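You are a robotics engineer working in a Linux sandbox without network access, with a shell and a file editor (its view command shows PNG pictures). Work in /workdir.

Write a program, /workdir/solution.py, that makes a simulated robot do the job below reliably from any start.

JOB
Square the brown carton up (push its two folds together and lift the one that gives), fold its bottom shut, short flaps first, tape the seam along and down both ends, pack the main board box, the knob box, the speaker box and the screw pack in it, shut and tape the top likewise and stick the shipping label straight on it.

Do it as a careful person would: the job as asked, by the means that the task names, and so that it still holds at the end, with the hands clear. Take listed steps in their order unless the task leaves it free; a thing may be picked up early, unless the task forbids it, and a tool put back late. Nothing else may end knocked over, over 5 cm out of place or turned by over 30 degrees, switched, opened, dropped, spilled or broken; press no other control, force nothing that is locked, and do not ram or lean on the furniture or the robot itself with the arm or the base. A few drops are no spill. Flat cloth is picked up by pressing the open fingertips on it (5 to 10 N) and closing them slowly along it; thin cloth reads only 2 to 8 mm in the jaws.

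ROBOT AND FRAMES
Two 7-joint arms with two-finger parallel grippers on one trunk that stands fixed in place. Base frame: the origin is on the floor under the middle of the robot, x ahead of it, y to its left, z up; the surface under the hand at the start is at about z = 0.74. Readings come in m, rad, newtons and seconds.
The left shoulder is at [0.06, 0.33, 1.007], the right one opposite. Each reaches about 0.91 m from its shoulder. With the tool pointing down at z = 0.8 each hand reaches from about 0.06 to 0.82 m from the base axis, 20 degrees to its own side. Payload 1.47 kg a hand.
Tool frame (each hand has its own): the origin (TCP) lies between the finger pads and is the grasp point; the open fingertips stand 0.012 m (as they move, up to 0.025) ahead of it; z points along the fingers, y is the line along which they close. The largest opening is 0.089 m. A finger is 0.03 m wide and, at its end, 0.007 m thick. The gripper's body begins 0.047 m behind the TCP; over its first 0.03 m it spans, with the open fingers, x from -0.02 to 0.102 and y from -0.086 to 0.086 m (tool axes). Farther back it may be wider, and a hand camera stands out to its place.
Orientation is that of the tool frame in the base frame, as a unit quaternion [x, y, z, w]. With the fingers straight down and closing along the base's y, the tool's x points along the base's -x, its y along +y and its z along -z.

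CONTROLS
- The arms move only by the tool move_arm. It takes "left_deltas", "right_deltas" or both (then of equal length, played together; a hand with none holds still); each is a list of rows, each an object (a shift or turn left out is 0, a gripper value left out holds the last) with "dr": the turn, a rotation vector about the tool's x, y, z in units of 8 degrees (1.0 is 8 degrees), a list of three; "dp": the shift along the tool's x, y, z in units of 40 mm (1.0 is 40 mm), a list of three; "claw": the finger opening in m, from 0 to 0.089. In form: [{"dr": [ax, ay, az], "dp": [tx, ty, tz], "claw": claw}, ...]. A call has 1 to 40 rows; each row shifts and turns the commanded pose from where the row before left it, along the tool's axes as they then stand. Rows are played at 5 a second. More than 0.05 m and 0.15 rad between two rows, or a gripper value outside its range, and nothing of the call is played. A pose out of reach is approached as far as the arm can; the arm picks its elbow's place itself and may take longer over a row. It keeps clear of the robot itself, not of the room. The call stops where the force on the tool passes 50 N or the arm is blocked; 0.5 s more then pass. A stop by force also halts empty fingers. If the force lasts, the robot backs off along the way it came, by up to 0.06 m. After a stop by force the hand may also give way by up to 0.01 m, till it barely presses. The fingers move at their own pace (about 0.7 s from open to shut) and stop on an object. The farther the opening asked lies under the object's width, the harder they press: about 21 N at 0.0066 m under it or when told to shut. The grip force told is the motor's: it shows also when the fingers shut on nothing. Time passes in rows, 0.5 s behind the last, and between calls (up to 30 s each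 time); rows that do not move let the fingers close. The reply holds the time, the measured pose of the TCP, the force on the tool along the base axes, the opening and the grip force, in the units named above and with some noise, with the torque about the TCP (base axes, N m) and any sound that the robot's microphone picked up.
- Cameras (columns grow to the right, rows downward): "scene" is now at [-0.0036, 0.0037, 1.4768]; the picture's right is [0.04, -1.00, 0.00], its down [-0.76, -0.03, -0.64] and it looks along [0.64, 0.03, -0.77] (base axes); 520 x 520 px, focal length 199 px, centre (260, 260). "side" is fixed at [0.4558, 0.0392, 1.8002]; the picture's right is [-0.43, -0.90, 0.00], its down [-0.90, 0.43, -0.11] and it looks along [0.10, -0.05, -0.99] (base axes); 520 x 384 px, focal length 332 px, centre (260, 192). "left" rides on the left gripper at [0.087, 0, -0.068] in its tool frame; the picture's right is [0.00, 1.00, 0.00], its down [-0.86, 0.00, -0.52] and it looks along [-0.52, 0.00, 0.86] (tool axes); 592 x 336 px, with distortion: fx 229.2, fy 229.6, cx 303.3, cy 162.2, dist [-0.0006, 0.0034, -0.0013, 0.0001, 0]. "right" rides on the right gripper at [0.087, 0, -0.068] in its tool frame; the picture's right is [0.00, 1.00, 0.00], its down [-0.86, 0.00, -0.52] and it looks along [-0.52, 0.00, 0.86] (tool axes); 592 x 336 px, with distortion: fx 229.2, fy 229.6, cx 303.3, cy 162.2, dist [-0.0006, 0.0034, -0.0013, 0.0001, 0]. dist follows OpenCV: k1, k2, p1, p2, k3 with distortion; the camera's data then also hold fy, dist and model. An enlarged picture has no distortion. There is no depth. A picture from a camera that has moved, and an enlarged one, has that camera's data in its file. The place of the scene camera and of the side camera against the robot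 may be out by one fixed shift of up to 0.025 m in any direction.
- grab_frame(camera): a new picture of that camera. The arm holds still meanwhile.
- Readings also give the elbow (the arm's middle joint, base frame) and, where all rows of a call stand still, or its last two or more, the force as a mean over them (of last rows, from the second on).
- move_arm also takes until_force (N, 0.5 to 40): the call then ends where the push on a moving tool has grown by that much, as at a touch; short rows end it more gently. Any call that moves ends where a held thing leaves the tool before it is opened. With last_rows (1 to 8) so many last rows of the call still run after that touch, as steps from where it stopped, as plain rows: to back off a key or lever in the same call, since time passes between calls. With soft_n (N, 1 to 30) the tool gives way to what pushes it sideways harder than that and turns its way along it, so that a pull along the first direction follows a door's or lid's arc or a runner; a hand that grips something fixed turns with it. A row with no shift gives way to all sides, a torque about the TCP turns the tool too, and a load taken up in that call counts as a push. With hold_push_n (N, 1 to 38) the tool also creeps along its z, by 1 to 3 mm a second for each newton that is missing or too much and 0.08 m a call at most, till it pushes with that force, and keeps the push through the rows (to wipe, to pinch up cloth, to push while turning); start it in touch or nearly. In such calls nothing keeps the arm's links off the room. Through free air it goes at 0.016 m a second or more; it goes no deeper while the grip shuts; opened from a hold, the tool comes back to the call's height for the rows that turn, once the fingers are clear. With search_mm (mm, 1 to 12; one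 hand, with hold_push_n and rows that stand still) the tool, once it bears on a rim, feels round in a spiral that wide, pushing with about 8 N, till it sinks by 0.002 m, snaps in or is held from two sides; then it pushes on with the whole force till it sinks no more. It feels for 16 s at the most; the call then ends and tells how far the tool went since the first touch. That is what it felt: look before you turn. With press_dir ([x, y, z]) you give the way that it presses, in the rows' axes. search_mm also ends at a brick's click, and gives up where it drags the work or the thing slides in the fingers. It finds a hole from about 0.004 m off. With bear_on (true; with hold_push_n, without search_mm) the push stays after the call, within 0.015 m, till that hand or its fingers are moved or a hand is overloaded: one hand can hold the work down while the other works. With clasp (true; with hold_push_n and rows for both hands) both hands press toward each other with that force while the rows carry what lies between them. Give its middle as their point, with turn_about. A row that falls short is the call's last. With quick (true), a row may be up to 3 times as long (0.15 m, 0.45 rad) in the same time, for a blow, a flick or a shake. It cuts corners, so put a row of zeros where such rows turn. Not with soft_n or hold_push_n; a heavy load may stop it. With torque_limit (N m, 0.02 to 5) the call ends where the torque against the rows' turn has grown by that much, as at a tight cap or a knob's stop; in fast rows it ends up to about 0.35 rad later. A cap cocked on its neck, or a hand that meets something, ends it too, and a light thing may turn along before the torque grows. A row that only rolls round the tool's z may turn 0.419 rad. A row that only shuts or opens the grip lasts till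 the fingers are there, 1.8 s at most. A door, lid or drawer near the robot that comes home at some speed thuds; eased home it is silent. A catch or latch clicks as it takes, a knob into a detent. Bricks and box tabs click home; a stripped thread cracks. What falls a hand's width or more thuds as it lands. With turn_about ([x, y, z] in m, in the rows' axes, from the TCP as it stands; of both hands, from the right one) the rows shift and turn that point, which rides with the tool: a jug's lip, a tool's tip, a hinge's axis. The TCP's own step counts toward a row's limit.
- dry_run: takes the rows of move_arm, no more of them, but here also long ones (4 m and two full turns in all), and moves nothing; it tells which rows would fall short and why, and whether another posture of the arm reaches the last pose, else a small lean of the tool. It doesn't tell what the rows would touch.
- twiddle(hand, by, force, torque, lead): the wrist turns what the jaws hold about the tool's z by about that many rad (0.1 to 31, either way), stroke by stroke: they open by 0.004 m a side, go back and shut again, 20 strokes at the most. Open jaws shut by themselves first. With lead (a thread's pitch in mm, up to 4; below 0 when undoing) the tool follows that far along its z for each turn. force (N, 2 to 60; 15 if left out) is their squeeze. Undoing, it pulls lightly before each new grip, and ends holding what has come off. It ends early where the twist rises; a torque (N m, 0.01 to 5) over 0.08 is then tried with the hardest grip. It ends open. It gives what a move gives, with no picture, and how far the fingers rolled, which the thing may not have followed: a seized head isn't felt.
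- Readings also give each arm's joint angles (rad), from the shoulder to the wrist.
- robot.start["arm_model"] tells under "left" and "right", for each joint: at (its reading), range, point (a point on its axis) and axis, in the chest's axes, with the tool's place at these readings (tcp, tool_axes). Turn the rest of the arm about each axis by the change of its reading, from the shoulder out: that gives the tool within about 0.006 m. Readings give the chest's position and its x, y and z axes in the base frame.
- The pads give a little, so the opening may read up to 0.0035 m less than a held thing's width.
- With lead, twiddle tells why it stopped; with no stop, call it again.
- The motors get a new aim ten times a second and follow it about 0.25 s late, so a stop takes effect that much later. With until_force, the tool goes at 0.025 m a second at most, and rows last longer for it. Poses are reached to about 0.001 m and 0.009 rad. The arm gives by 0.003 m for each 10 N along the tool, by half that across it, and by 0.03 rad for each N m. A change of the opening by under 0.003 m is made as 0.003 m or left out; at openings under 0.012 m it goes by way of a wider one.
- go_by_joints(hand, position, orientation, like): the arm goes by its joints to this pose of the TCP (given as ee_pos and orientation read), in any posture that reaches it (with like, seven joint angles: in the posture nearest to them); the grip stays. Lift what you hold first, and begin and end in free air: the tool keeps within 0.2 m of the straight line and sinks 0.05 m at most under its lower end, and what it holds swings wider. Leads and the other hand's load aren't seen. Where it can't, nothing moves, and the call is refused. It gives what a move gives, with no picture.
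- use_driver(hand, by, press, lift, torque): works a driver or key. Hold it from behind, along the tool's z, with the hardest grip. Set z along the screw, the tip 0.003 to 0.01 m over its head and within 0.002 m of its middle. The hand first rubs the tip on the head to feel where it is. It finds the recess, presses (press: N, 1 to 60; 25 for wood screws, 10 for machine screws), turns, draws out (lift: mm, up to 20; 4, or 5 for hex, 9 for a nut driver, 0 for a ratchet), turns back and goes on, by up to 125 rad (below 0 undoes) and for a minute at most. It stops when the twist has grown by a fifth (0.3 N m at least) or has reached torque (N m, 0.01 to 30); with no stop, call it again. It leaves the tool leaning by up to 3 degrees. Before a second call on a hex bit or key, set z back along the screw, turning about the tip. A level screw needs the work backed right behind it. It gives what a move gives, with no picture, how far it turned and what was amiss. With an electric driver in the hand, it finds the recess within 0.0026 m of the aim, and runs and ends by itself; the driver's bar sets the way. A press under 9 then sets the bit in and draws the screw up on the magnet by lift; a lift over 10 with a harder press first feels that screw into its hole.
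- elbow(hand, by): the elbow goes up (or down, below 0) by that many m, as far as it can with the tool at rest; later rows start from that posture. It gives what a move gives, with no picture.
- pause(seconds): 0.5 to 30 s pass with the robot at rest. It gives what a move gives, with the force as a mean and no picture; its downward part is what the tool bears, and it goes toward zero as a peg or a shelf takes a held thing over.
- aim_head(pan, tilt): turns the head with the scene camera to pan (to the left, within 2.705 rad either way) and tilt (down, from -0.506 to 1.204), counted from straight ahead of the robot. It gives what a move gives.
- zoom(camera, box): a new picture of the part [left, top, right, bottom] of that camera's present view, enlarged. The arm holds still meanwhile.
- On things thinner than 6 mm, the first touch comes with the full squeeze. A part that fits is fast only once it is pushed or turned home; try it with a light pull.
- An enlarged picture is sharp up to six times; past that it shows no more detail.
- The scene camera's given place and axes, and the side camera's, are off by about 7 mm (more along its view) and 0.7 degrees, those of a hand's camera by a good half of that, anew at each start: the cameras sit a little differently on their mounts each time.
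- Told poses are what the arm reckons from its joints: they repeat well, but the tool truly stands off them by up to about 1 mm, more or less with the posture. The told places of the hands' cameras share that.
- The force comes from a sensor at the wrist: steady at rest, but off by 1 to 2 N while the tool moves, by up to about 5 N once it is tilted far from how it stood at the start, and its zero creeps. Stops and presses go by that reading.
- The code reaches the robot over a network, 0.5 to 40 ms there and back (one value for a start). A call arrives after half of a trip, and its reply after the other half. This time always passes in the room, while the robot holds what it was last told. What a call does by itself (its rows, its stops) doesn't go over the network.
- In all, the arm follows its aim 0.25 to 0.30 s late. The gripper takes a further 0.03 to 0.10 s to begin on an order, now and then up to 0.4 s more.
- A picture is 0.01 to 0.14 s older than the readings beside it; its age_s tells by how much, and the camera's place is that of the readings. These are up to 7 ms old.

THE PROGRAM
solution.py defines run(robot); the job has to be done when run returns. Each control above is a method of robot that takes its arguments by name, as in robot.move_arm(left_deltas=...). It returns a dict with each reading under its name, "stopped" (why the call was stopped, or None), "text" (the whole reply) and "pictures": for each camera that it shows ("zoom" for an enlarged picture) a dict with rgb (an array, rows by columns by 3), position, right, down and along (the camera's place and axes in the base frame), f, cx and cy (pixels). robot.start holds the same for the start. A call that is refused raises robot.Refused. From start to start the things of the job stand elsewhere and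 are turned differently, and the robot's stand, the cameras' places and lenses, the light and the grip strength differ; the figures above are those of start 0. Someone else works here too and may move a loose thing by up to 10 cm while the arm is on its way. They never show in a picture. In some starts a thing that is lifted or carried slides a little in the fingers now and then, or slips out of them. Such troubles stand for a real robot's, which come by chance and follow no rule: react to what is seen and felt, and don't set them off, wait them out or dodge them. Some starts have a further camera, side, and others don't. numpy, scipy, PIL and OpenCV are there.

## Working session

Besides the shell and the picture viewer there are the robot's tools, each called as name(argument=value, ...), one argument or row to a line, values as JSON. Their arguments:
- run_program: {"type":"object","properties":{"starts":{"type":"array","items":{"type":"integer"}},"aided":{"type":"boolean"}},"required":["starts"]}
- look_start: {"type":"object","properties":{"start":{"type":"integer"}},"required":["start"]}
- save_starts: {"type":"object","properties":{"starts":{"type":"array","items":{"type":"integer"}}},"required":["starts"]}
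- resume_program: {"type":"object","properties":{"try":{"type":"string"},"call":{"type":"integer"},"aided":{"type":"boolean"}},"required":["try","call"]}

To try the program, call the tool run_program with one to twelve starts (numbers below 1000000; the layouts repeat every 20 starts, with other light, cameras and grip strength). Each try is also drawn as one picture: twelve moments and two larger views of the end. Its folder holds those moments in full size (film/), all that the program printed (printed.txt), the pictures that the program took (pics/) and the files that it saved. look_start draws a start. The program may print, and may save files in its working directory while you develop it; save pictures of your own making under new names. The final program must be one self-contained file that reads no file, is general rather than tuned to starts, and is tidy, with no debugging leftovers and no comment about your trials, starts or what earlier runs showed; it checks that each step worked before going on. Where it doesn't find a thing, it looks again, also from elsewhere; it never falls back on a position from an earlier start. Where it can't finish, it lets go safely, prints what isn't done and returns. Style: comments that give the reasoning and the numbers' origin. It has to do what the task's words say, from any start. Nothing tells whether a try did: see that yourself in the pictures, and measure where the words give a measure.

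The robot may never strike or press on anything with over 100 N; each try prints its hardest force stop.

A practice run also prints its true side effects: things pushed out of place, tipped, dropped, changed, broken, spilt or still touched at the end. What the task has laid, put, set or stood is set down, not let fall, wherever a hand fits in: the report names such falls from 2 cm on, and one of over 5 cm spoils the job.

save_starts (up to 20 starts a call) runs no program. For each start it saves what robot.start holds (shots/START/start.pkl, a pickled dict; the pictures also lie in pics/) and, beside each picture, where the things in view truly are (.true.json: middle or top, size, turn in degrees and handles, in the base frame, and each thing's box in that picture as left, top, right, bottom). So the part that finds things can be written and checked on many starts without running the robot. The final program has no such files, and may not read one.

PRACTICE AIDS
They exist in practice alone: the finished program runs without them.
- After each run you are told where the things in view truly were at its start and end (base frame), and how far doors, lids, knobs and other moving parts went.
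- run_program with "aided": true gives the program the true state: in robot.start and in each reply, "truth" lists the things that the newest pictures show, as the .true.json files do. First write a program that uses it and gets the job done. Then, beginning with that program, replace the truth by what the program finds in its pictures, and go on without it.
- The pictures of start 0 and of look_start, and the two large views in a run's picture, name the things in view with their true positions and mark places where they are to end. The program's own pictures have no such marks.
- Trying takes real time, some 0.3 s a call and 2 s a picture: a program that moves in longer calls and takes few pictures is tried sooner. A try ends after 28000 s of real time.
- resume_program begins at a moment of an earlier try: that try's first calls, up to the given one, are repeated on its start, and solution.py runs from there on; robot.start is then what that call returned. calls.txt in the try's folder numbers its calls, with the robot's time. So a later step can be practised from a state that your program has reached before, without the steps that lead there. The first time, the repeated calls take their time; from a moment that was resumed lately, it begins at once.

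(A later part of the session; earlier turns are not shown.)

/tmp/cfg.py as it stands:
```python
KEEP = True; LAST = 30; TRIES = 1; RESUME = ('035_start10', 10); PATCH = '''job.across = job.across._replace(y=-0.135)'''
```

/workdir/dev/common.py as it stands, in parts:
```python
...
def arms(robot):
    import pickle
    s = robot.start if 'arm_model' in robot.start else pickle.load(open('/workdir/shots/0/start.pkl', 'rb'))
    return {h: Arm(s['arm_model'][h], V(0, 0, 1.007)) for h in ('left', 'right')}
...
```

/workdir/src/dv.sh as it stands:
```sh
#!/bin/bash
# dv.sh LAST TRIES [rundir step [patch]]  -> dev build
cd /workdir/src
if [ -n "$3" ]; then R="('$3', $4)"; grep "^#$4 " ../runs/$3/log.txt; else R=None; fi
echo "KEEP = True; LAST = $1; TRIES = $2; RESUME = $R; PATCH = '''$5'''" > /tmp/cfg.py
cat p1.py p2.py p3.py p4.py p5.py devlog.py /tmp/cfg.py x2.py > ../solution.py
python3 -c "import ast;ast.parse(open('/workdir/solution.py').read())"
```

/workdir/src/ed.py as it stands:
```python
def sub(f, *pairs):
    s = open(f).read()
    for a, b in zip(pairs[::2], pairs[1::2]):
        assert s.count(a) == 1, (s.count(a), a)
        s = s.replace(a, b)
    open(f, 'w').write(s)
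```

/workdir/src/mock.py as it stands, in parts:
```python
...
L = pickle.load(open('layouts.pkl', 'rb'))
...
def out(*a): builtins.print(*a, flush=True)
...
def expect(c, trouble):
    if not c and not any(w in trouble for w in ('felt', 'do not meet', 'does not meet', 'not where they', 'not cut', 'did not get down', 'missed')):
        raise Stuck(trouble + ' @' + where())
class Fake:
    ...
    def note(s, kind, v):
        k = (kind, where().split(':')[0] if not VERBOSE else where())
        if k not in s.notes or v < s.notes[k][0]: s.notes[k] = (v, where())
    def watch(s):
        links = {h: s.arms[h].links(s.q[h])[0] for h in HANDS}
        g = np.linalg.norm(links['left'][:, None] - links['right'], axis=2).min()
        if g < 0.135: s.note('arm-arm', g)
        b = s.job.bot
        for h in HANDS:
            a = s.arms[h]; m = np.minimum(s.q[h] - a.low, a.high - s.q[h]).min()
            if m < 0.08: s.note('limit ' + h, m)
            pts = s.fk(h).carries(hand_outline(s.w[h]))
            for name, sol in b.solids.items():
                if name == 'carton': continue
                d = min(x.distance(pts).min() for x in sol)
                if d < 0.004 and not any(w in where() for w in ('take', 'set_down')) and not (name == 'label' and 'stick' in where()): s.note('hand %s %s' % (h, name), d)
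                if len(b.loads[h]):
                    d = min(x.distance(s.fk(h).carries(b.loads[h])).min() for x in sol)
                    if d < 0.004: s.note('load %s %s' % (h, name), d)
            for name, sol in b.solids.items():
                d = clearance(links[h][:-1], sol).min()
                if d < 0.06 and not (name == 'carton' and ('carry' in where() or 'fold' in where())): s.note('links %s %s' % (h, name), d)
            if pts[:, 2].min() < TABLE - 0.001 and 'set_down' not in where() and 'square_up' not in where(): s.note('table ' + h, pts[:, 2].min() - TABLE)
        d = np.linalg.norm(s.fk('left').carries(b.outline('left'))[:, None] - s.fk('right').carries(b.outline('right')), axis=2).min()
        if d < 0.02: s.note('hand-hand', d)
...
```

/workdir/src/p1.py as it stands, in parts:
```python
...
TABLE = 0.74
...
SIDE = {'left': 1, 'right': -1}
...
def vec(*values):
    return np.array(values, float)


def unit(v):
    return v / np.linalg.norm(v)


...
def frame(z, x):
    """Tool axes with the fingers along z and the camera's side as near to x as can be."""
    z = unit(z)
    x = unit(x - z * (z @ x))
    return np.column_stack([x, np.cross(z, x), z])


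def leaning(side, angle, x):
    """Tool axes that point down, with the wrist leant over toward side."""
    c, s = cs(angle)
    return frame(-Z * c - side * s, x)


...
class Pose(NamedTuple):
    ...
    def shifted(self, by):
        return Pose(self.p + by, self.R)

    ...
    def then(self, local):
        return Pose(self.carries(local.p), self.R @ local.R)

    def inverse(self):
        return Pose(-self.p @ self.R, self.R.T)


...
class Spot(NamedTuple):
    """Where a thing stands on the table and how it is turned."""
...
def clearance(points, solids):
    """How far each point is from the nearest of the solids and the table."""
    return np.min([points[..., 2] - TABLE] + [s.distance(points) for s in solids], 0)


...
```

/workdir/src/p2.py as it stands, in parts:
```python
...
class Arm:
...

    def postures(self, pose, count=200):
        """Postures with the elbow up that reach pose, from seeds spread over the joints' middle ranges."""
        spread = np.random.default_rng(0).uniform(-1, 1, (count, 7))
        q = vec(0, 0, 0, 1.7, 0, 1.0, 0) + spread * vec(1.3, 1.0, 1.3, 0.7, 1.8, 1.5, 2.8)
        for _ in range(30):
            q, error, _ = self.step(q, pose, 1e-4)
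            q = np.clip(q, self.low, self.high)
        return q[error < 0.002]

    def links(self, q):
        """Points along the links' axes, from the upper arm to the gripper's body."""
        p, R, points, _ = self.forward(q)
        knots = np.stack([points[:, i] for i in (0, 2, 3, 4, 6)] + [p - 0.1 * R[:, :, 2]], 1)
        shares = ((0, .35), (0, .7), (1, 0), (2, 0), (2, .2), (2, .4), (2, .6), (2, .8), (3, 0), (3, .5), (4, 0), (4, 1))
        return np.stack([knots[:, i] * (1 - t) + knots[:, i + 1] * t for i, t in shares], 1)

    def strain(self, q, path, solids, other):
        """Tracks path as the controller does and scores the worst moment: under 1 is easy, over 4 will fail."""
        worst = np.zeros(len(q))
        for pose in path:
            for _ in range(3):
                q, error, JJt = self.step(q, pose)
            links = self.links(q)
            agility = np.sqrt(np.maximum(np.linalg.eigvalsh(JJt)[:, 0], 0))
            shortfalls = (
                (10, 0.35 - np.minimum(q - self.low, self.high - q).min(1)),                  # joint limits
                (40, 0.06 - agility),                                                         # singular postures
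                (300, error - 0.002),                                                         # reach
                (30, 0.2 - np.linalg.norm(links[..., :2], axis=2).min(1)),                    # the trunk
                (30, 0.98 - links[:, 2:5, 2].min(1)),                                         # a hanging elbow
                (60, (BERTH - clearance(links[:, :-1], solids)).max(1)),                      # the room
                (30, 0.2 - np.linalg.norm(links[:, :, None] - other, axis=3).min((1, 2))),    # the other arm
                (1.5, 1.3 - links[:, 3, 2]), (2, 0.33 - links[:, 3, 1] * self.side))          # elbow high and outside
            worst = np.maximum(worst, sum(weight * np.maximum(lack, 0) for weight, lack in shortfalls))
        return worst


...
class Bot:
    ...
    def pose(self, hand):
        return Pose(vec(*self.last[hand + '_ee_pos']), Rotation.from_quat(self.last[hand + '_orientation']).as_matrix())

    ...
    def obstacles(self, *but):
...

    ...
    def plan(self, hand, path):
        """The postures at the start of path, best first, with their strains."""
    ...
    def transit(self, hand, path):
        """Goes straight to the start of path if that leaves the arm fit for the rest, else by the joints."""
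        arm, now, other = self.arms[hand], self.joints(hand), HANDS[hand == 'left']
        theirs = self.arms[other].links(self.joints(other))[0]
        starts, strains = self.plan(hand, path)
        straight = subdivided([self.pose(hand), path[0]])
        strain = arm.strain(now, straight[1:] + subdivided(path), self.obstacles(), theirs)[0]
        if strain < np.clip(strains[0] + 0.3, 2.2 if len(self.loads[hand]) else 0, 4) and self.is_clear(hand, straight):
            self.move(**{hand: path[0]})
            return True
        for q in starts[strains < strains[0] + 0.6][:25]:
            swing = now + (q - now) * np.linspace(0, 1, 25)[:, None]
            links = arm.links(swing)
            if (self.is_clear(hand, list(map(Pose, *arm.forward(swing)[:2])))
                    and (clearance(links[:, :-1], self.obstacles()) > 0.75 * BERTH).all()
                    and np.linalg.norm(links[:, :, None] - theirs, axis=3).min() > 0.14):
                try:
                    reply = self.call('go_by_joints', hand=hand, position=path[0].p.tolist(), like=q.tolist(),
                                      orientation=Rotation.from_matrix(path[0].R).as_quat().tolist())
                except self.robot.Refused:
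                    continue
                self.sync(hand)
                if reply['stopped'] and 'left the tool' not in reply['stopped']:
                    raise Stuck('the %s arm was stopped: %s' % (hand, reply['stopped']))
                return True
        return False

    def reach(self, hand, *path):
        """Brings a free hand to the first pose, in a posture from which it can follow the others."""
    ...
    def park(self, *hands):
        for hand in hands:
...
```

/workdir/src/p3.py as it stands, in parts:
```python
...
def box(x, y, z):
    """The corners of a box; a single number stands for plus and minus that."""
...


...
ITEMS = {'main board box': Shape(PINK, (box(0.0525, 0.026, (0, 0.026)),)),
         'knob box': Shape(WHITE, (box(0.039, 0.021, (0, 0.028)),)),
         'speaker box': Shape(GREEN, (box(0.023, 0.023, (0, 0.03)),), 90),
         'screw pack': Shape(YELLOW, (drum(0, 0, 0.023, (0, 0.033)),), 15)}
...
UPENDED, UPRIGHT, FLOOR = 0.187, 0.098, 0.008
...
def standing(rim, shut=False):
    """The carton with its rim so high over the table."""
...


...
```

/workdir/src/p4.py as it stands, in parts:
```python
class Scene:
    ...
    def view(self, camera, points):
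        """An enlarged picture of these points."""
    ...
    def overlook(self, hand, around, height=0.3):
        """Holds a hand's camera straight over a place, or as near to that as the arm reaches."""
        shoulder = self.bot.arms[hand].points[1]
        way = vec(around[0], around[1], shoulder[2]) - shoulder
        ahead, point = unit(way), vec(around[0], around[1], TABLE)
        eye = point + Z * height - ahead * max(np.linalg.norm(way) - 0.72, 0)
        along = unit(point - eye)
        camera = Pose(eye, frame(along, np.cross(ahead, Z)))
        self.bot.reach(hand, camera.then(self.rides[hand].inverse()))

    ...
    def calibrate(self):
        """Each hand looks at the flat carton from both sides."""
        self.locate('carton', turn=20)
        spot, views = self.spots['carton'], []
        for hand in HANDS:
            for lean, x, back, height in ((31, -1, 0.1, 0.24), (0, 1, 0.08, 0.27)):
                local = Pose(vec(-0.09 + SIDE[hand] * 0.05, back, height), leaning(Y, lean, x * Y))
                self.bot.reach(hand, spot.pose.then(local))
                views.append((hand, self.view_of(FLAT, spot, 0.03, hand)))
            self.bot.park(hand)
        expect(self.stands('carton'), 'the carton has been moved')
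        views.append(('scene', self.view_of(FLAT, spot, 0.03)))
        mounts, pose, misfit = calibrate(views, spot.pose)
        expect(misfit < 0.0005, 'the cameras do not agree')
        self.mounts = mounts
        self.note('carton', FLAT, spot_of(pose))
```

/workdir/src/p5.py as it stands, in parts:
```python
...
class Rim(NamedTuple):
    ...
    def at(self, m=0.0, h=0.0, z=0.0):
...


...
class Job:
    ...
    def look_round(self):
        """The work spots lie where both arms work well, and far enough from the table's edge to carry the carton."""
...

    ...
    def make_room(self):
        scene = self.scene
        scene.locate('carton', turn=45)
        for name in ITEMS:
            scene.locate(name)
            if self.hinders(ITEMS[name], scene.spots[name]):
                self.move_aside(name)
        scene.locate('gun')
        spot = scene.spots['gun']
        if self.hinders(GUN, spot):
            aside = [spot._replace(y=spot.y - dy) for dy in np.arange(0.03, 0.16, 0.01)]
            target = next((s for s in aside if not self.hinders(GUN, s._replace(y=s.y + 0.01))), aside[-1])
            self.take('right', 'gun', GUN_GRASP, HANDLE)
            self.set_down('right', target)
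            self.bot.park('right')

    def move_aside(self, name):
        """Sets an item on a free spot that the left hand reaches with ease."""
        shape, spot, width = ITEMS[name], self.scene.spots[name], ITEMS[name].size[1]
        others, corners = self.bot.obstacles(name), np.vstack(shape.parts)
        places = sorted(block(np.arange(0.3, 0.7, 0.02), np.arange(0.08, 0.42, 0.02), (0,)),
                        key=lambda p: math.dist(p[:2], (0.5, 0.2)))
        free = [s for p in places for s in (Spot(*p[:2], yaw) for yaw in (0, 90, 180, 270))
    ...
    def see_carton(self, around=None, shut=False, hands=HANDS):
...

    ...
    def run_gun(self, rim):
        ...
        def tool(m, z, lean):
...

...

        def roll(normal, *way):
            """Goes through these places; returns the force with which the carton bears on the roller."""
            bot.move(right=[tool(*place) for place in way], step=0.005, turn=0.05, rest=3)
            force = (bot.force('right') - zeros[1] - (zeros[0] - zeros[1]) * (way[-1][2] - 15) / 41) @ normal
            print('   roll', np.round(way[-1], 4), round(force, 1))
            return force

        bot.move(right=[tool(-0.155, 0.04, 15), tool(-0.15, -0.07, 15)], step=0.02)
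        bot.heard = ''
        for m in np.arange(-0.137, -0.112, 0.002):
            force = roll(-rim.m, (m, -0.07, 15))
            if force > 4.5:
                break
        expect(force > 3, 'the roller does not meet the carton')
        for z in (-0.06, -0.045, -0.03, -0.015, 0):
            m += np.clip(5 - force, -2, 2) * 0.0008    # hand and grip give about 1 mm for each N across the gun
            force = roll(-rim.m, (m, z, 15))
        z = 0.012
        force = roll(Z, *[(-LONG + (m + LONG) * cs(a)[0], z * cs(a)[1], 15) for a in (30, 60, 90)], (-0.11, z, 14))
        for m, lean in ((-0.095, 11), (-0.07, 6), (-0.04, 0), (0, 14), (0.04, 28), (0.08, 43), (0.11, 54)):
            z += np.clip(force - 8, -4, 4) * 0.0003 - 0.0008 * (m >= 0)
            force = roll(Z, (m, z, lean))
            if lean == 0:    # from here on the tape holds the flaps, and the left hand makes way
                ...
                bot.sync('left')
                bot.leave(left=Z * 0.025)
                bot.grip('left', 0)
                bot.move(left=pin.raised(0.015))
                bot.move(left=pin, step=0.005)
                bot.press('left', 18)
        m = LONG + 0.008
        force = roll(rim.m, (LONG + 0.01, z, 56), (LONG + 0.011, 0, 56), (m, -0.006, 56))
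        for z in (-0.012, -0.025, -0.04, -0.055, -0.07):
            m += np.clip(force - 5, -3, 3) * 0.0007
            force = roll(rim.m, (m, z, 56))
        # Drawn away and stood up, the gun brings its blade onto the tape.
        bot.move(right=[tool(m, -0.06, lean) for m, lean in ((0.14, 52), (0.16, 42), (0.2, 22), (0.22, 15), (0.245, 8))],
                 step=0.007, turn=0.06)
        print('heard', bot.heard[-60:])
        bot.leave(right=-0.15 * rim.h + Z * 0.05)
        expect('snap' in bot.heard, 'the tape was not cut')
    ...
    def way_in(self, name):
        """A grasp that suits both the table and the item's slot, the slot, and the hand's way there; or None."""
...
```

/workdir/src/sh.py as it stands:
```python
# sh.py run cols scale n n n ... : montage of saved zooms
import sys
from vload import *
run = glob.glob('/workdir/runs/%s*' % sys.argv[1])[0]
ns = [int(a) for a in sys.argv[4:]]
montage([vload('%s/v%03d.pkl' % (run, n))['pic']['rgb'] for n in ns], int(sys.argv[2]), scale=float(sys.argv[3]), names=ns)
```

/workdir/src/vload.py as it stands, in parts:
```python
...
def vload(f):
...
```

```bash
cd /workdir/src; pkill -f mock.py; cat > t1.py <<'E'
import sys; sys.argv = sys.argv[:1]
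exec(open('mock.py').read())
r = Fake(10); r.n = 10; job = Job(r); job.look_round(); b = job.bot; s = job.scene
s.note('carton', standing(UPRIGHT), job.across); job.height = UPRIGHT; s.note('main board box', ITEMS['main board box'], Spot(.458, .12, 0))
_e = Job.is_easy
def e(self, hand, *paths):
    for path in paths:
        q, st = self.bot.plan(hand, path); out(st.min().round(2), [self.bot.plan(hand, [p])[1].min().round(2) for p in path])
        q, st = self.bot.plan(hand, path[-1:]); L = self.bot.arms[hand].links(q[:1])[0]; out(clearance(L, self.bot.obstacles()), L[:, 2])
    return _e(self, hand, *paths)
Job.is_easy = e
out(job.way_in('main board box'))
E
OMP_NUM_THREADS=1 python3 t1.py | head -20
```

```text
3.87 [np.float64(0.03), np.float64(0.06), np.float64(0.0), np.float64(0.53), np.float64(3.87)]
[ 0.33   0.368  0.353  0.302  0.24   0.185  0.143  0.117  0.092  0.043 -0.005 -0.055] [1.07  1.132 1.186 1.149 1.123 1.098 1.073 1.047 1.022 0.973 0.925 0.875]
3.84 [np.float64(0.02), np.float64(0.06), np.float64(0.01), np.float64(0.43), np.float64(3.84)]
[ 0.332  0.376  0.365  0.313  0.25   0.193  0.147  0.119  0.092  0.043 -0.005 -0.055] [1.072 1.138 1.194 1.158 1.13  1.103 1.076 1.049 1.022 0.973 0.925 0.875]
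6.32 [np.float64(0.04), np.float64(0.06), np.float64(0.0), np.float64(0.53), np.float64(3.87)]
[ 0.33   0.368  0.353  0.302  0.24   0.185  0.143  0.117  0.092  0.043 -0.005 -0.055] [1.07  1.132 1.186 1.149 1.123 1.098 1.073 1.047 1.022 0.973 0.925 0.875]
6.35 [np.float64(0.03), np.float64(0.05), np.float64(0.0), np.float64(0.43), np.float64(3.84)]
[ 0.332  0.376  0.365  0.313  0.25   0.193  0.147  0.119  0.092  0.043 -0.005 -0.055] [1.072 1.138 1.194 1.158 1.13  1.103 1.076 1.049 1.022 0.973 0.925 0.875]
3.79 [np.float64(0.03), np.float64(0.08), np.float64(0.01), np.float64(0.33), np.float64(3.8)]
[ 0.335  0.389  0.384  0.332  0.266  0.204  0.149  0.11   0.078  0.036 -0.006 -0.055] [1.075 1.142 1.2   1.167 1.135 1.103 1.071 1.04  1.008 0.966 0.924 0.875]
3.82 [np.float64(0.03), np.float64(0.07), np.float64(0.03), np.float64(0.37), np.float64(3.82)]
[ 0.332  0.382  0.374  0.321  0.257  0.196  0.143  0.108  0.078  0.036 -0.006 -0.055] [1.072 1.137 1.193 1.159 1.129 1.098 1.068 1.038 1.008 0.966 0.924 0.875]
3.77 [np.float64(0.04), np.float64(0.08), np.float64(0.01), np.float64(0.3), np.float64(3.77)]
[ 0.335  0.396  0.393  0.341  0.275  0.212  0.155  0.111  0.078  0.036 -0.006 -0.055] [1.075 1.144 1.202 1.17  1.138 1.105 1.073 1.04  1.008 0.966 0.924 0.875]
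6.06 [np.float64(0.0), np.float64(0.05), np.float64(0.0), np.float64(0.33), np.float64(3.8)]
[ 0.335  0.389  0.384  0.332  0.266  0.204  0.149  0.11   0.078  0.036 -0.006 -0.055] [1.075 1.142 1.2   1.167 1.135 1.103 1.071 1.04  1.008 0.966 0.924 0.875]
6.08 [np.float64(0.0), np.float64(0.05), np.float64(0.0), np.float64(0.37), np.float64(3.82)]
[ 0.332  0.382  0.374  0.321  0.257  0.196  0.143  0.108  0.078  0.036 -0.006 -0.055] [1.072 1.137 1.193 1.159 1.129 1.098 1.068 1.038 1.008 0.966 0.924 0.875]
6.04 [np.float64(0.0), np.float64(0.04), np.float64(0.0), np.float64(0.3), np.float64(3.77)]
[ 0.335  0.396  0.393  0.341  0.275  0.212  0.155  0.111  0.078  0.036 -0.006 -0.055] [1.075 1.144 1.202 1.17  1.138 1.105 1.073 1.04  1.008 0.966 0.924 0.875]Traceback (most recent call last):
  File "/workdir/src/t1.py", line 12, in <module>
    out(job.way_in('main board box'))
    ~~~^^^^^^^^^^^^^^^^^^^^^^^^^^^^^^
  File "<string>", line 8, in out
BrokenPipeError: [Errno 32] Broken pipe
Exception ignored on flushing sys.stdout:
BrokenPipeError: [Errno 32] Broken pipe
```

```bash
cd /workdir/src; sed -i 's/^BERTH = .*/BERTH = vec(*[0.1] * 8, 0.085, 0.05)/; s/clearance(links\[:, :-1\]/clearance(links[:, :-2]/' p2.py; sed -i 's/(1)),                      # the room/(1)),                      # the room/' p2.py; sed -i 's/clearance(links\[h\]\[:-1\], sol)/clearance(links[h][:-2], sol)/; s/if d < 0.06 and not (name == .carton. and (.carry. in where() or .fold. in where()))/if d < 0.06 and not (name == "carton" and d > 0.035)/' mock.py; grep -n "BERTH" p2.py
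export OMP_NUM_THREADS=1; (python3 mock.py 0 1 3 4 > /tmp/mock_a.txt 2>&1 &) ; python3 mock.py 10 6 > /tmp/mock_b.txt 2>&1;  grep -hv "hand-hand" /tmp/mock_[ab].txt
```

```text
24:BERTH = vec(*[0.1] * 8, 0.085, 0.05)
90:                (60, (BERTH - clearance(links[:, :-2], solids)).max(1)),                      # the room
241:                    and (clearance(links[:, :-2], self.obstacles()) > 0.75 * BERTH).all()
== layout 0
   aside screw pack [ 0.81 -0.06 62.  ] -> [  0.56   0.16 180.  ]
== layout 10
   aside main board box [  0.42   0.09 107.  ] -> [0.44 0.12 0.  ]
   The carton is packed, taped and labelled.
   strain right -2.731 tape:484/run_gun:509
   links left carton 0.031 pack:593/set_down:170
   sim 909 s, 393 calls, 21 jumps, cpu 130
== layout 6
line 9, in run
    step()
    ~~~~^^
  File "p5.py", line 115, in look_round
    self.scene.survey()
    ~~~~~~~~~~~~~~~~~^^
  File "/workdir/src/mock.py", line 99, in survey
    self.bot.reach(hand, spot.pose.then(Pose(vec(-0.09 + SIDE[hand] * 0.05, back, height), leaning(Y, lean, x * Y))))
    ~~~~~~~~~~~~~~^^^^^^^^^^^^^^^^^^^^^^^^^^^^^^^^^^^^^^^^^^^^^^^^^^^^^^^^^^^^^^^^^^^^^^^^^^^^^^^^^^^^^^^^^^^^^^^^^^^
  File "/workdir/src/mock.py", line 110, in reach
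    try: _reach(self, hand, *path)
         ~~~~~~^^^^^^^^^^^^^^^^^^^
  File "p2.py", line 258, in reach
    if self.transit(hand, path):
       ~~~~~~~~~~~~^^^^^^^^^^^^
  File "p2.py", line 237, in transit
    for q in starts[strains < strains[0] + 0.6][:25]:
             ~~~~~~^^^^^^^^^^^^^^^^^^^^^^^^^^^^
IndexError: boolean index did not match indexed array along axis 0; size of axis is 0 but size of corresponding boolean axis is 1

   sim 14 s, 3 calls, 0 jumps, cpu 2
```

```bash
cd /workdir/src; python3 - <<'E'
from ed import sub
sub('p2.py', "        starts, strains = self.plan(hand, path)\n        straight =", "        starts, strains = self.plan(hand, path)\n        expect(len(starts), 'the %s hand does not reach that far' % hand)\n        straight =",
"    def postures(self", '''    def beyond(self, point, radius):
        """The level shift that brings a point within radius of the shoulder."""
        way = (point - self.points[1]) * (1, 1, 0)
        return -unit(way) * max(np.linalg.norm(way) - radius, 0)

    def postures(self''')
sub('p4.py', '''        shoulder = self.bot.arms[hand].points[1]
        way = vec(around[0], around[1], shoulder[2]) - shoulder
        ahead, point = unit(way), vec(around[0], around[1], TABLE)
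        eye = point + Z * height - ahead * max(np.linalg.norm(way) - 0.72, 0)
        along = unit(point - eye)
        camera = Pose(eye, frame(along, np.cross(ahead, Z)))
''', '''        arm, point = self.bot.arms[hand], vec(around[0], around[1], TABLE)
        eye = point + Z * height + arm.pull(point, 0.72)
        camera = Pose(eye, frame(point - eye, np.cross(point - arm.points[1], Z)))
''', '''                self.bot.reach(hand, spot.pose.then(local))
''', '''                pose = spot.pose.then(local)
                self.bot.reach(hand, pose.shifted(self.bot.arms[hand].pull(pose.p, 0.64)))
''')
sub('p2.py', 'def beyond(', 'def pull(')
sub('mock.py', "            self.bot.reach(hand, spot.pose.then(Pose(vec(-0.09 + SIDE[hand] * 0.05, back, height), leaning(Y, lean, x * Y))))",
"            pose = spot.pose.then(Pose(vec(-0.09 + SIDE[hand] * 0.05, back, height), leaning(Y, lean, x * Y))); self.bot.reach(hand, pose.shifted(self.bot.arms[hand].pull(pose.p, 0.64)))",
'and d > 0.035', 'and d > 0.025')
E
./dv.sh 30 1 035_start10 10 "job.across = job.across._replace(y=-0.135)"
```

```text
#10 turn it across: call 262 t=548 cpu=4
```

resume_program(
  try="035_start10",
  call=262,
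  aided=true,
)

```text
start 10: the program ran to its end; ended at 1122 s after 276 calls; force stops 0; side effects: none; picture: runs/038_start10/film.png
truly, at the start (base frame, m): brown carton middle [0.445, -0.116, 0.742], turned -88.0 degrees; main board box middle [0.423, 0.09, 0.753], turned 17.0 degrees; brown carton inside top [0.403, -0.117, 0.833], turned -88.0 degrees; knob box middle [0.45, 0.229, 0.754], turned 26.0 degrees; speaker box middle [0.584, 0.296, 0.755], turned 97.0 degrees; screw pack middle [0.566, 0.136, 0.756], turned -119.0 degrees; shipping label middle [0.676, 0.129, 0.815], turned -84.0 degrees; brown carton left wall middle [0.444, -0.091, 0.749], turned to 2.0 degrees (shut 90.0, open 0.0); brown carton left bottom flap middle [0.354, -0.094, 0.749], turned to 0.0 degrees (shut 90.0, open 0.0); brown carton front bottom flap middle [0.351, -0.119, 0.742], turned to 0.0 degrees (shut 90.0, open 0.0); brown carton left top flap middle [0.534, -0.087, 0.749], turned to 0.0 degrees (shut 90.0, open 0.0); brown carton front top flap middle [0.539, -0.112, 0.742], turned to 0.0 degrees (shut 90.0, open 0.0); brown carton back wall middle [0.452, -0.295, 0.752], turned to 178.0 degrees (shut 90.0, open 0.0); brown carton back bottom flap middle [0.358, -0.299, 0.752], turned to 0.0 degrees (shut 90.0, open 0.0); brown carton back top flap middle [0.546, -0.292, 0.752], turned to 0.0 degrees (shut 90.0, open 0.0); label feeder middle [0.702, 0.131, 0.777], turned -84.0 degrees
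truly, at the end (base frame, m): brown carton middle [0.501, -0.245, 0.79], turned 180.0 degrees; main board box middle [0.551, -0.214, 0.76], turned 90.0 degrees; brown carton inside top [0.502, -0.153, 0.748], turned 180.0 degrees; knob box middle [0.444, -0.22, 0.761], turned 88.0 degrees; speaker box middle [0.536, -0.14, 0.762], turned -91.0 degrees; screw pack middle [0.462, -0.14, 0.764], turned 23.0 degrees; shipping label middle [0.498, -0.119, 0.84], turned -91.0 degrees; brown carton front top flap middle [0.501, -0.199, 0.838], turned to 90.2 degrees (shut 90.0, open 0.0); blue tape gun middle [0.578, -0.574, 0.769], turned -13.0 degrees; brown carton right top flap middle [0.427, -0.151, 0.834], turned to 89.9 degrees (shut 90.0, open 0.0)
truly, parts that move: brown carton left wall turns from 90 (shut) to 0 (open) degrees: 2 at the start, 2 to 87.9 on the way, 87.9 at the end; brown carton left bottom flap turns from 90 (shut) to 0 (open) degrees: 0 at the start, 0 to 89.7 on the way, 89.7 at the end; brown carton front bottom flap turns from 90 (shut) to 0 (open) degrees: 0 at the start, 0 to 90 on the way, 90 at the end; brown carton left top flap turns from 90 (shut) to 0 (open) degrees: 0 at the start, 0 to 112.2 on the way, 89.9 at the end; brown carton front top flap turns from 90 (shut) to 0 (open) degrees: 0 at the start, -0.1 to 90.3 on the way, 90.2 at the end; brown carton back wall turns from 90 (shut) to 0 (open) degrees: 178 at the start, 92.1 to 178 on the way, 92.1 at the end; brown carton back bottom flap turns from 90 (shut) to 0 (open) degrees: 0 at the start, 0 to 90 on the way, 90 at the end; brown carton back top flap turns from 90 (shut) to 0 (open) degrees: 0 at the start, -0.2 to 90.3 on the way, 90.2 at the end
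```

```bash
cd /workdir; sed 's/ [a-z]*=[-0-9.]*\( [a-z]*=[-0-9.]*\)\{3,\}$//' runs/038_start10/log.txt | cut -c1-150 | uniq; grep -v "hand-hand" /tmp/mock_a.txt
```

```text
#10 turn it across: call 262 t=548 cpu=1
  look 263 carton scene [  0.501  -0.156 178.585] 0.89 err -4.7 -0.1 -0.4 ([0.504, -0.247, 0.79], 179.0, 90) ftf=1.4 rtf=-0.0
  look 272 carton scene [ 0.471 -0.137 90.168] 0.99 err 0.7 2.8 0.2 ([0.378, -0.141, 0.79], 90.0, 90)
#11 pack the main board box: call 272 t=568 cpu=5
  look 274 carton scene [ 0.471 -0.137 90.219] 0.99 err 0.6 2.9 0.2 ([0.378, -0.141, 0.79], 90.0, 90) ftf=-0.1 ltf=0.0 lw=87.9
  look 275 main board box scene [  0.496   0.08  -81.259] 1.00 err 1.8 0.2 -0.3 
   joints 276 left [ 0.1  0.2  0.4  2.  -0.1  0.9  2.3] t=580
  look 280 main board box left [  0.494   0.08  -81.365] 1.00 err 0.1 0.4 -0.4 
#12 pack the knob box: call 300 t=623 cpu=10
   joints 301 left [-0.  -0.5 -0.3  2.1 -0.2  1.5 -0.3] t=627
  look 302 carton scene [ 0.471 -0.138 90.225] 0.99 err 0.7 2.5 0.2 ([0.378, -0.141, 0.79], 90.0, 90) ftf=-0.1 ltf=0.0 lw=87.9
  look 303 knob box scene [  0.452   0.231 -64.024] 1.00 err 2.2 1.5 -0.0 
  look 308 knob box left [  0.452   0.228 -64.09 ] 1.00 err 1.9 -0.9 -0.1 
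#13 pack the speaker box: call 328 t=679 cpu=15
  look 330 carton scene [ 0.471 -0.138 90.145] 0.99 err 1.1 2.8 0.1 ([0.378, -0.142, 0.79], 90.0, 90) ftf=-0.1 ltf=0.0 lw=87.9
  look 332 speaker box scene [0.589 0.297 6.684] 1.00 err 4.9 1.1 -0.3 
  look 337 speaker box left [0.587 0.296 6.373] 1.00 err 2.9 0.2 -0.6 
#14 pack the screw pack: call 353 t=724 cpu=20
   joints 354 left [-0.  -0.5 -0.3  2.1 -0.2  1.5 -0.3] t=728
  look 355 carton scene [ 0.471 -0.138 90.147] 0.99 err 1.4 2.7 0.1 ([0.378, -0.142, 0.79], 90.0, 90) ftf=-0.1 ltf=0.0 lw=87.9
  look 357 screw pack scene [  0.571   0.137 127.425] 1.00 err 5.1 1.1 6.4 
  look 362 screw pack left [  0.568   0.135 121.503] 0.89 err 1.8 -0.7 0.5 
#15 fold the short flaps of the top in: call 378 t=770 cpu=26
  look 379 carton scene [ 0.471 -0.138 90.097] 0.99 err 1.3 2.8 0.1 ([0.378, -0.142, 0.79], 90.0, 90)
   joints 380 left [-0.8 -0.1  1.1  2.2  1.1  1.   1.3] t=775
pushes [np.float64(4.285323791733829), np.float64(3.8155602471983068)]
#16 fold one long flap of the top in: call 387 t=801 cpu=28
  look 388 carton scene [ 0.472 -0.138 90.436] 0.99 err 0.5 2.7 -0.6 ([0.379, -0.142, 0.79], 91.0, 90)
pin [0.1  1.01 2.97]
#17 turn the seam of the top toward the robot: call 405 t=842 cpu=30
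  look 406 carton scene [ 0.471 -0.138 90.2  ] 1.00 err 1.0 2.7 0.2 ([0.378, -0.142, 0.79], 90.0, 90)
  look 416 carton scene [  0.501  -0.151 179.165] 0.85 err -4.2 -0.8 -0.8 ([0.504, -0.242, 0.79], 180.0, 90)
#18 fold the other long flap of the top in: call 416 t=864 cpu=33
  look 417 carton scene [  0.501  -0.151 179.149] 0.89 err -4.2 -0.7 -0.9 ([0.504, -0.242, 0.79], 180.0, 90)
   joints 418 left [-0.4  0.5  1.2  1.8 -0.2  0.9  2.3] t=870
left -0.00046255315110099726
right -0.0005625531511009862 [-0.32 -2.63  4.34]
#19 tape the top: call 427 t=898 cpu=35
  look 429 carton scene [  0.501  -0.155 179.25 ] 0.89 err -4.3 0.2 -0.7 ([0.504, -0.246, 0.79], 180.0, 90)
  look 430 gun scene [  0.597  -0.598 -12.974] 0.97  
   joints 431 left [ 0.2  0.7  1.1  1.4 -0.6  1.4 -1.9] t=909
seam -0.003796551724137953
  look 436 carton scene [  0.501  -0.155 179.015] 0.72 err -4.4 0.3 -1.0 ([0.504, -0.246, 0.79], 180.0, 90)
  look 441 gun right [  0.599  -0.598 -13.18 ] 0.93 err -0.8 -1.2 -0.2 
   roll [-0.137 -0.07  15.   ] -0.2
   roll [-0.135 -0.07  15.   ] -0.1
   roll [-0.133 -0.07  15.   ] -0.2
   roll [-0.131 -0.07  15.   ] -0.2
   roll [-0.129 -0.07  15.   ] -0.1
   roll [-0.127 -0.07  15.   ] 0.6
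   roll [-0.125 -0.07  15.   ] 2.9
   roll [-0.123 -0.07  15.   ] 4.4
   roll [-0.121 -0.07  15.   ] 5.7
   roll [-0.1216 -0.06   15.    ] 4.0
   roll [-0.1207 -0.045  15.    ] 3.1
   roll [-0.1192 -0.03   15.    ] 4.2
   roll [-0.1186 -0.015  15.    ] 4.7
   roll [-0.1183  0.     15.    ] 2.5
   roll [-0.11   0.012 14.   ] 0.2
   roll [-0.095   0.0108 11.    ] 2.3
   roll [-0.07    0.0096  6.    ] 7.5
   roll [-0.04    0.0095  0.    ] 8.1
   !! call 468 move_arm ['stopped in row 1 (left hand): the held thing left the tool; the commanded pose is now the measured one']
   roll [ 0.      0.0087 14.    ] 4.4
   roll [ 0.04    0.0068 28.    ] 6.9
   roll [ 0.08    0.0057 43.    ] 6.5
   roll [ 0.11    0.0045 54.    ] 6.1
   roll [ 0.127 -0.006 56.   ] 3.7
   roll [ 0.1261 -0.012  56.    ] 4.1
   roll [ 0.1255 -0.025  56.    ] 4.4
   roll [ 0.1251 -0.04   56.    ] 4.8
   !! call 482 move_arm ['heard: snap, rip']
   roll [ 0.1249 -0.055  56.    ] 5.0
   roll [ 0.1249 -0.07   56.    ] 4.9
   !! call 484 move_arm ['heard: snap']
heard ripheard: ripheard: ripheard: snap, ripheard: ripheard: snap
   joints 487 left [-0.1 -0.5 -0.2  2.1 -0.1  1.5 -0.3] t=1025
  look 494 carton scene [  0.502  -0.156 179.294] 0.89 err -3.9 0.4 -0.7 ([0.506, -0.247, 0.79], 180.0, 90) ftf=90.2 rtf=90.0
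#20 stick the label on: call 494 t=1038 cpu=44
  look 495 carton scene [  0.502  -0.156 179.28 ] 0.91 err -3.9 0.4 -0.7 ([0.506, -0.247, 0.79], 180.0, 90) ftf=90.2 rtf=90.0
  look 496 label scene [0.679 0.128 5.594] 0.99 err 3.0 -0.6 -0.4 
  look 499 label left [0.678 0.129 5.331] 0.81 err 2.2 -0.3 -0.7 
   joints 500 left [-0.2  0.   0.8  2.4 -2.   0.7  0.9] t=1049
  NOT STANDING 509 carton
  look 512 carton scene [  0.502  -0.156 179.27 ] 0.91 err -4.0 0.3 -0.7 ([0.506, -0.247, 0.79], 180.0, 90) ftf=90.2 rtf=90.0 rw=87.9
  look 538 carton scene [  0.497  -0.153 179.376] 0.91 err -4.9 -0.2 -0.6 ([0.501, -0.245, 0.79], 180.0, 90) ftf=90.2 rtf=89.9
#21 tidy up: call 538 t=1122 cpu=53
END call 538 t=1122 cpu=53 ([0.501, -0.245, 0.79], 180.0, 90) ftf=90.2 rtf=89.9
== layout 0
   aside screw pack [ 0.81 -0.06 62.  ] -> [  0.56   0.16 180.  ]
   The carton is packed, taped and labelled.
   strain right -2.748 tape:484/run_gun:509
   links left carton 0.031 pack:593/set_down:170
   sim 920 s, 394 calls, 17 jumps, cpu 142
== layout 1
   aside speaker box [  0.59   0.06 -30.  ] -> [0.58 0.18 0.  ]
   The carton is packed, taped and labelled.
   strain right -2.748 tape:484/run_gun:509
   links left carton 0.031 pack:593/set_down:170
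   sim 904 s, 393 calls, 15 jumps, cpu 111
== layout 3
   The carton is packed, taped and labelled.
   strain right -2.732 tape:484/run_gun:509
   limit right 0.075 tape:484/run_gun:548/roll:519
   links left carton 0.031 pack:593/set_down:170
   load right leaflet 0.000 tape:484/run_gun:524
   sim 912 s, 394 calls, 19 jumps, cpu 101
== layout 4
   The carton is packed, taped and labelled.
   strain right -2.742 tape:484/run_gun:509
   links left carton 0.031 pack:593/set_down:170
   sim 910 s, 394 calls, 19 jumps, cpu 93
```

```bash
cd /workdir/src
python3 sh.py 038 3 1 328 378 494 499 509 538; (OMP_NUM_THREADS=1 python3 mock.py 5 6 7 8 9 11 12 13 14 15 16 17 18 19 > /tmp/mock_a.txt 2>&1 &)
```

```text
(no output)
```

View /tmp/m.png

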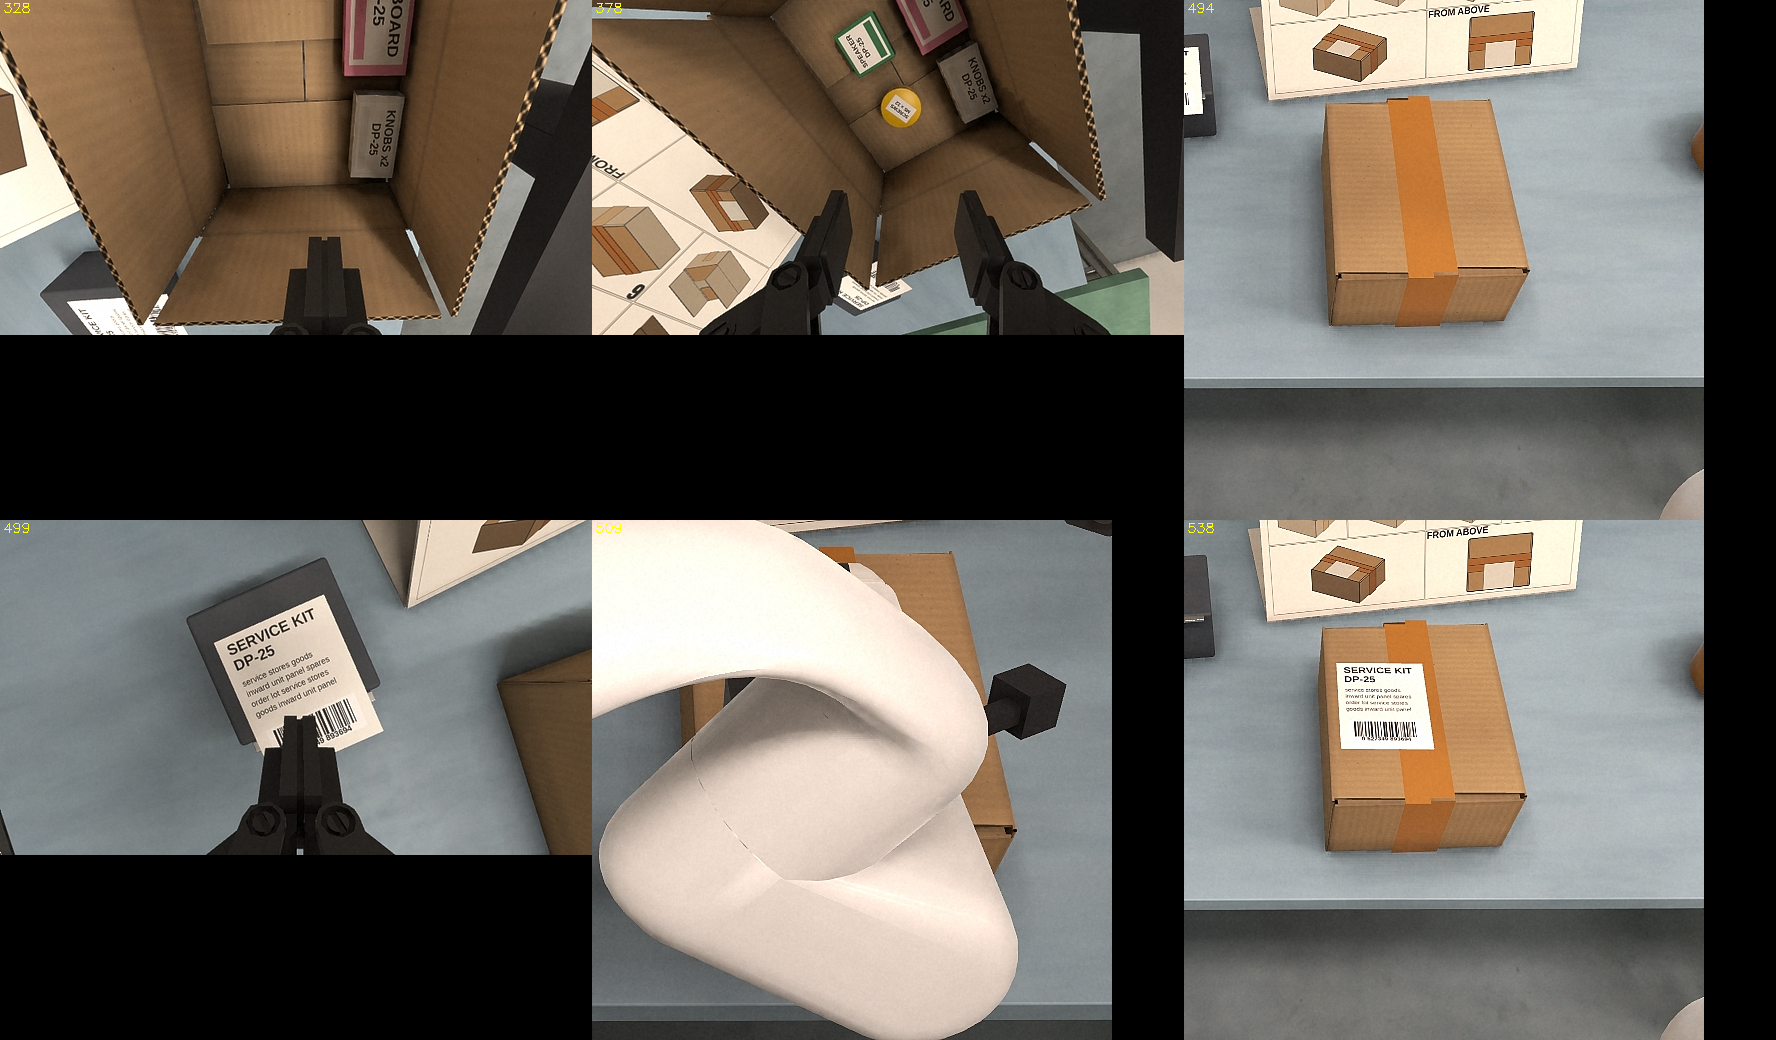

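```bash
cd /workdir/src; cp p5.py /tmp/p5.bak; python3 - <<'E'
from ed import sub
sub('p5.py', "tool(-0.155, 0.04, 15), tool(-0.15, -0.07, 15)], step", "tool(-0.15, 0.04, 15), tool(-0.145, -0.055, 15)], step",
"force = roll(-rim.m, (m, -0.07, 15))", "force = roll(-rim.m, (m, -0.055, 15))", "for z in (-0.06, -0.045, -0.03, -0.015, 0):", "for z in (-0.045, -0.03, -0.015, 0):",
"for z in (-0.012, -0.025, -0.04, -0.055, -0.07):", "for z in (-0.012, -0.025, -0.04, -0.045, -0.05, -0.055, -0.06, -0.065, -0.07, -0.075):",
"""        bot.park('right')
        self.see_carton(shut=True)

    @staticmethod""", """        bot.park('right')
        rim = self.see_carton(shut=True)
        scene.view('scene', rim.at(0.119, 0, -0.05) + box(0.06, 0.06, 0.06))
        eye, point = rim.at(-0.19, -0.17, 0.09), rim.at(-0.119, 0, -0.04)
        bot.reach('right', Pose(eye, frame(point - eye, np.cross(point - eye, Z))).then(scene.rides['right'].inverse()))
        scene.view('right', point + box(0.06, 0.06, 0.06))

    @staticmethod""")
E
./dv.sh 20 1 038_start10 19; cp /tmp/p5.bak p5.py
```

```text
#19 tape the top: call 427 t=898 cpu=35
```

resume_program(
  try="038_start10",
  call=427,
  aided=true,
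)

```text
start 10: the program ran to its end; ended at 1041 s after 71 calls; force stops 0; side effects: none; picture: runs/039_start10/film.png
truly, at the start (base frame, m): brown carton middle [0.445, -0.116, 0.742], turned -88.0 degrees; main board box middle [0.423, 0.09, 0.753], turned 17.0 degrees; brown carton inside top [0.403, -0.117, 0.833], turned -88.0 degrees; knob box middle [0.45, 0.229, 0.754], turned 26.0 degrees; speaker box middle [0.584, 0.296, 0.755], turned 97.0 degrees; screw pack middle [0.566, 0.136, 0.756], turned -119.0 degrees; shipping label middle [0.676, 0.129, 0.815], turned -84.0 degrees; brown carton left wall middle [0.444, -0.091, 0.749], turned to 2.0 degrees (shut 90.0, open 0.0); brown carton left bottom flap middle [0.354, -0.094, 0.749], turned to 0.0 degrees (shut 90.0, open 0.0); brown carton front bottom flap middle [0.351, -0.119, 0.742], turned to 0.0 degrees (shut 90.0, open 0.0); brown carton left top flap middle [0.534, -0.087, 0.749], turned to 0.0 degrees (shut 90.0, open 0.0); brown carton front top flap middle [0.539, -0.112, 0.742], turned to 0.0 degrees (shut 90.0, open 0.0); brown carton back wall middle [0.452, -0.295, 0.752], turned to 178.0 degrees (shut 90.0, open 0.0); brown carton back bottom flap middle [0.358, -0.299, 0.752], turned to 0.0 degrees (shut 90.0, open 0.0); brown carton back top flap middle [0.546, -0.292, 0.752], turned to 0.0 degrees (shut 90.0, open 0.0); label feeder middle [0.702, 0.131, 0.777], turned -84.0 degrees
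truly, at the end (base frame, m): brown carton middle [0.506, -0.247, 0.79], turned 180.0 degrees; main board box middle [0.555, -0.216, 0.76], turned 90.0 degrees; brown carton inside top [0.506, -0.156, 0.748], turned 180.0 degrees; knob box middle [0.448, -0.222, 0.761], turned 88.0 degrees; speaker box middle [0.541, -0.143, 0.762], turned -90.0 degrees; screw pack middle [0.467, -0.142, 0.764], turned 23.0 degrees; shipping label middle [0.676, 0.129, 0.815], turned -84.0 degrees; brown carton front top flap middle [0.506, -0.202, 0.838], turned to 90.2 degrees (shut 90.0, open 0.0); blue tape gun middle [0.576, -0.574, 0.769], turned -13.0 degrees; brown carton right top flap middle [0.432, -0.154, 0.834], turned to 90.0 degrees (shut 90.0, open 0.0)
truly, parts that move: brown carton left wall turns from 90 (shut) to 0 (open) degrees: 2 at the start, 2 to 87.9 on the way, 87.9 at the end; brown carton left bottom flap turns from 90 (shut) to 0 (open) degrees: 0 at the start, 0 to 89.8 on the way, 89.7 at the end; brown carton front bottom flap turns from 90 (shut) to 0 (open) degrees: 0 at the start, 0 to 90 on the way, 90 at the end; brown carton left top flap turns from 90 (shut) to 0 (open) degrees: 0 at the start, 0 to 111.9 on the way, 90 at the end; brown carton front top flap turns from 90 (shut) to 0 (open) degrees: 0 at the start, -0.1 to 90.3 on the way, 90.2 at the end; brown carton back wall turns from 90 (shut) to 0 (open) degrees: 178 at the start, 92.1 to 178 on the way, 92.1 at the end; brown carton back bottom flap turns from 90 (shut) to 0 (open) degrees: 0 at the start, 0 to 90 on the way, 90 at the end; brown carton back top flap turns from 90 (shut) to 0 (open) degrees: 0 at the start, -0.2 to 90.3 on the way, 90.2 at the end
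```

```bash
cd /workdir; cut -c1-120 runs/039_start10/log.txt | tail -36; cd src; python3 sh.py 039 2 1 $(ls ../runs/039_start10/v*.pkl | tail -2 | sed 's/.*v\([0-9]*\).pkl/\1/')
```

```text
   roll [-0.129 -0.055 15.   ] 1.1
   roll [-0.127 -0.055 15.   ] 2.4
   roll [-0.125 -0.055 15.   ] 4.5
   roll [-0.123 -0.055 15.   ] 5.6
   roll [-0.1235 -0.045  15.    ] 4.2
   roll [-0.1229 -0.03   15.    ] 4.8
   roll [-0.1227 -0.015  15.    ] 5.0
   roll [-0.1228  0.     15.    ] 3.4
   roll [-0.11   0.012 14.   ] 3.2
   roll [-0.095   0.0108 11.    ] 6.8
   roll [-0.07    0.0105  6.    ] 8.8
   roll [-0.04    0.0107  0.    ] 10.1
   !! call 466 move_arm ['stopped in row 1 (left hand): the held thing left the tool; the commanded pose is now the meas
   roll [ 0.      0.0105 14.    ] 3.7
   roll [ 0.04    0.0085 28.    ] 6.6
   roll [ 0.08    0.0073 43.    ] 6.6
   roll [ 0.11    0.0061 54.    ] 5.8
   roll [ 0.127 -0.006 56.   ] 2.5
   roll [ 0.1252 -0.012  56.    ] 3.1
   roll [ 0.1239 -0.025  56.    ] 4.2
   roll [ 0.1234 -0.04   56.    ] 4.7
   roll [ 0.1232 -0.045  56.    ] 4.8
   !! call 481 move_arm ['heard: snap, rip']
   roll [ 0.123 -0.05  56.   ] 5.4
   roll [ 0.1233 -0.055  56.    ] 4.5
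   roll [ 0.123 -0.06  56.   ] 5.3
   roll [ 0.1232 -0.065  56.    ] 4.6
   roll [ 0.1229 -0.07   56.    ] 4.5
   roll [ 0.1226 -0.075  56.    ] 5.6
   !! call 487 move_arm ['heard: snap']
heard ripheard: ripheard: ripheard: snap, ripheard: ripheard: snap
   joints 490 left [-0.1 -0.5 -0.2  2.1 -0.1  1.5 -0.3] t=1028
  look 497 carton scene [  0.502  -0.156 179.39 ] 0.90 err -4.5 0.5 -0.6 ([0.506, -0.247, 0.79], 180.0, 90) ftf=90.2 rtf
TROUBLE call 498 the right hand does not reach that far run/tape/reach/transit/expect
GAVE UP
END call 498 t=1040 cpu=10 ([0.506, -0.247, 0.79], 180.0, 90) ftf=90.2 rtf=90.0
```

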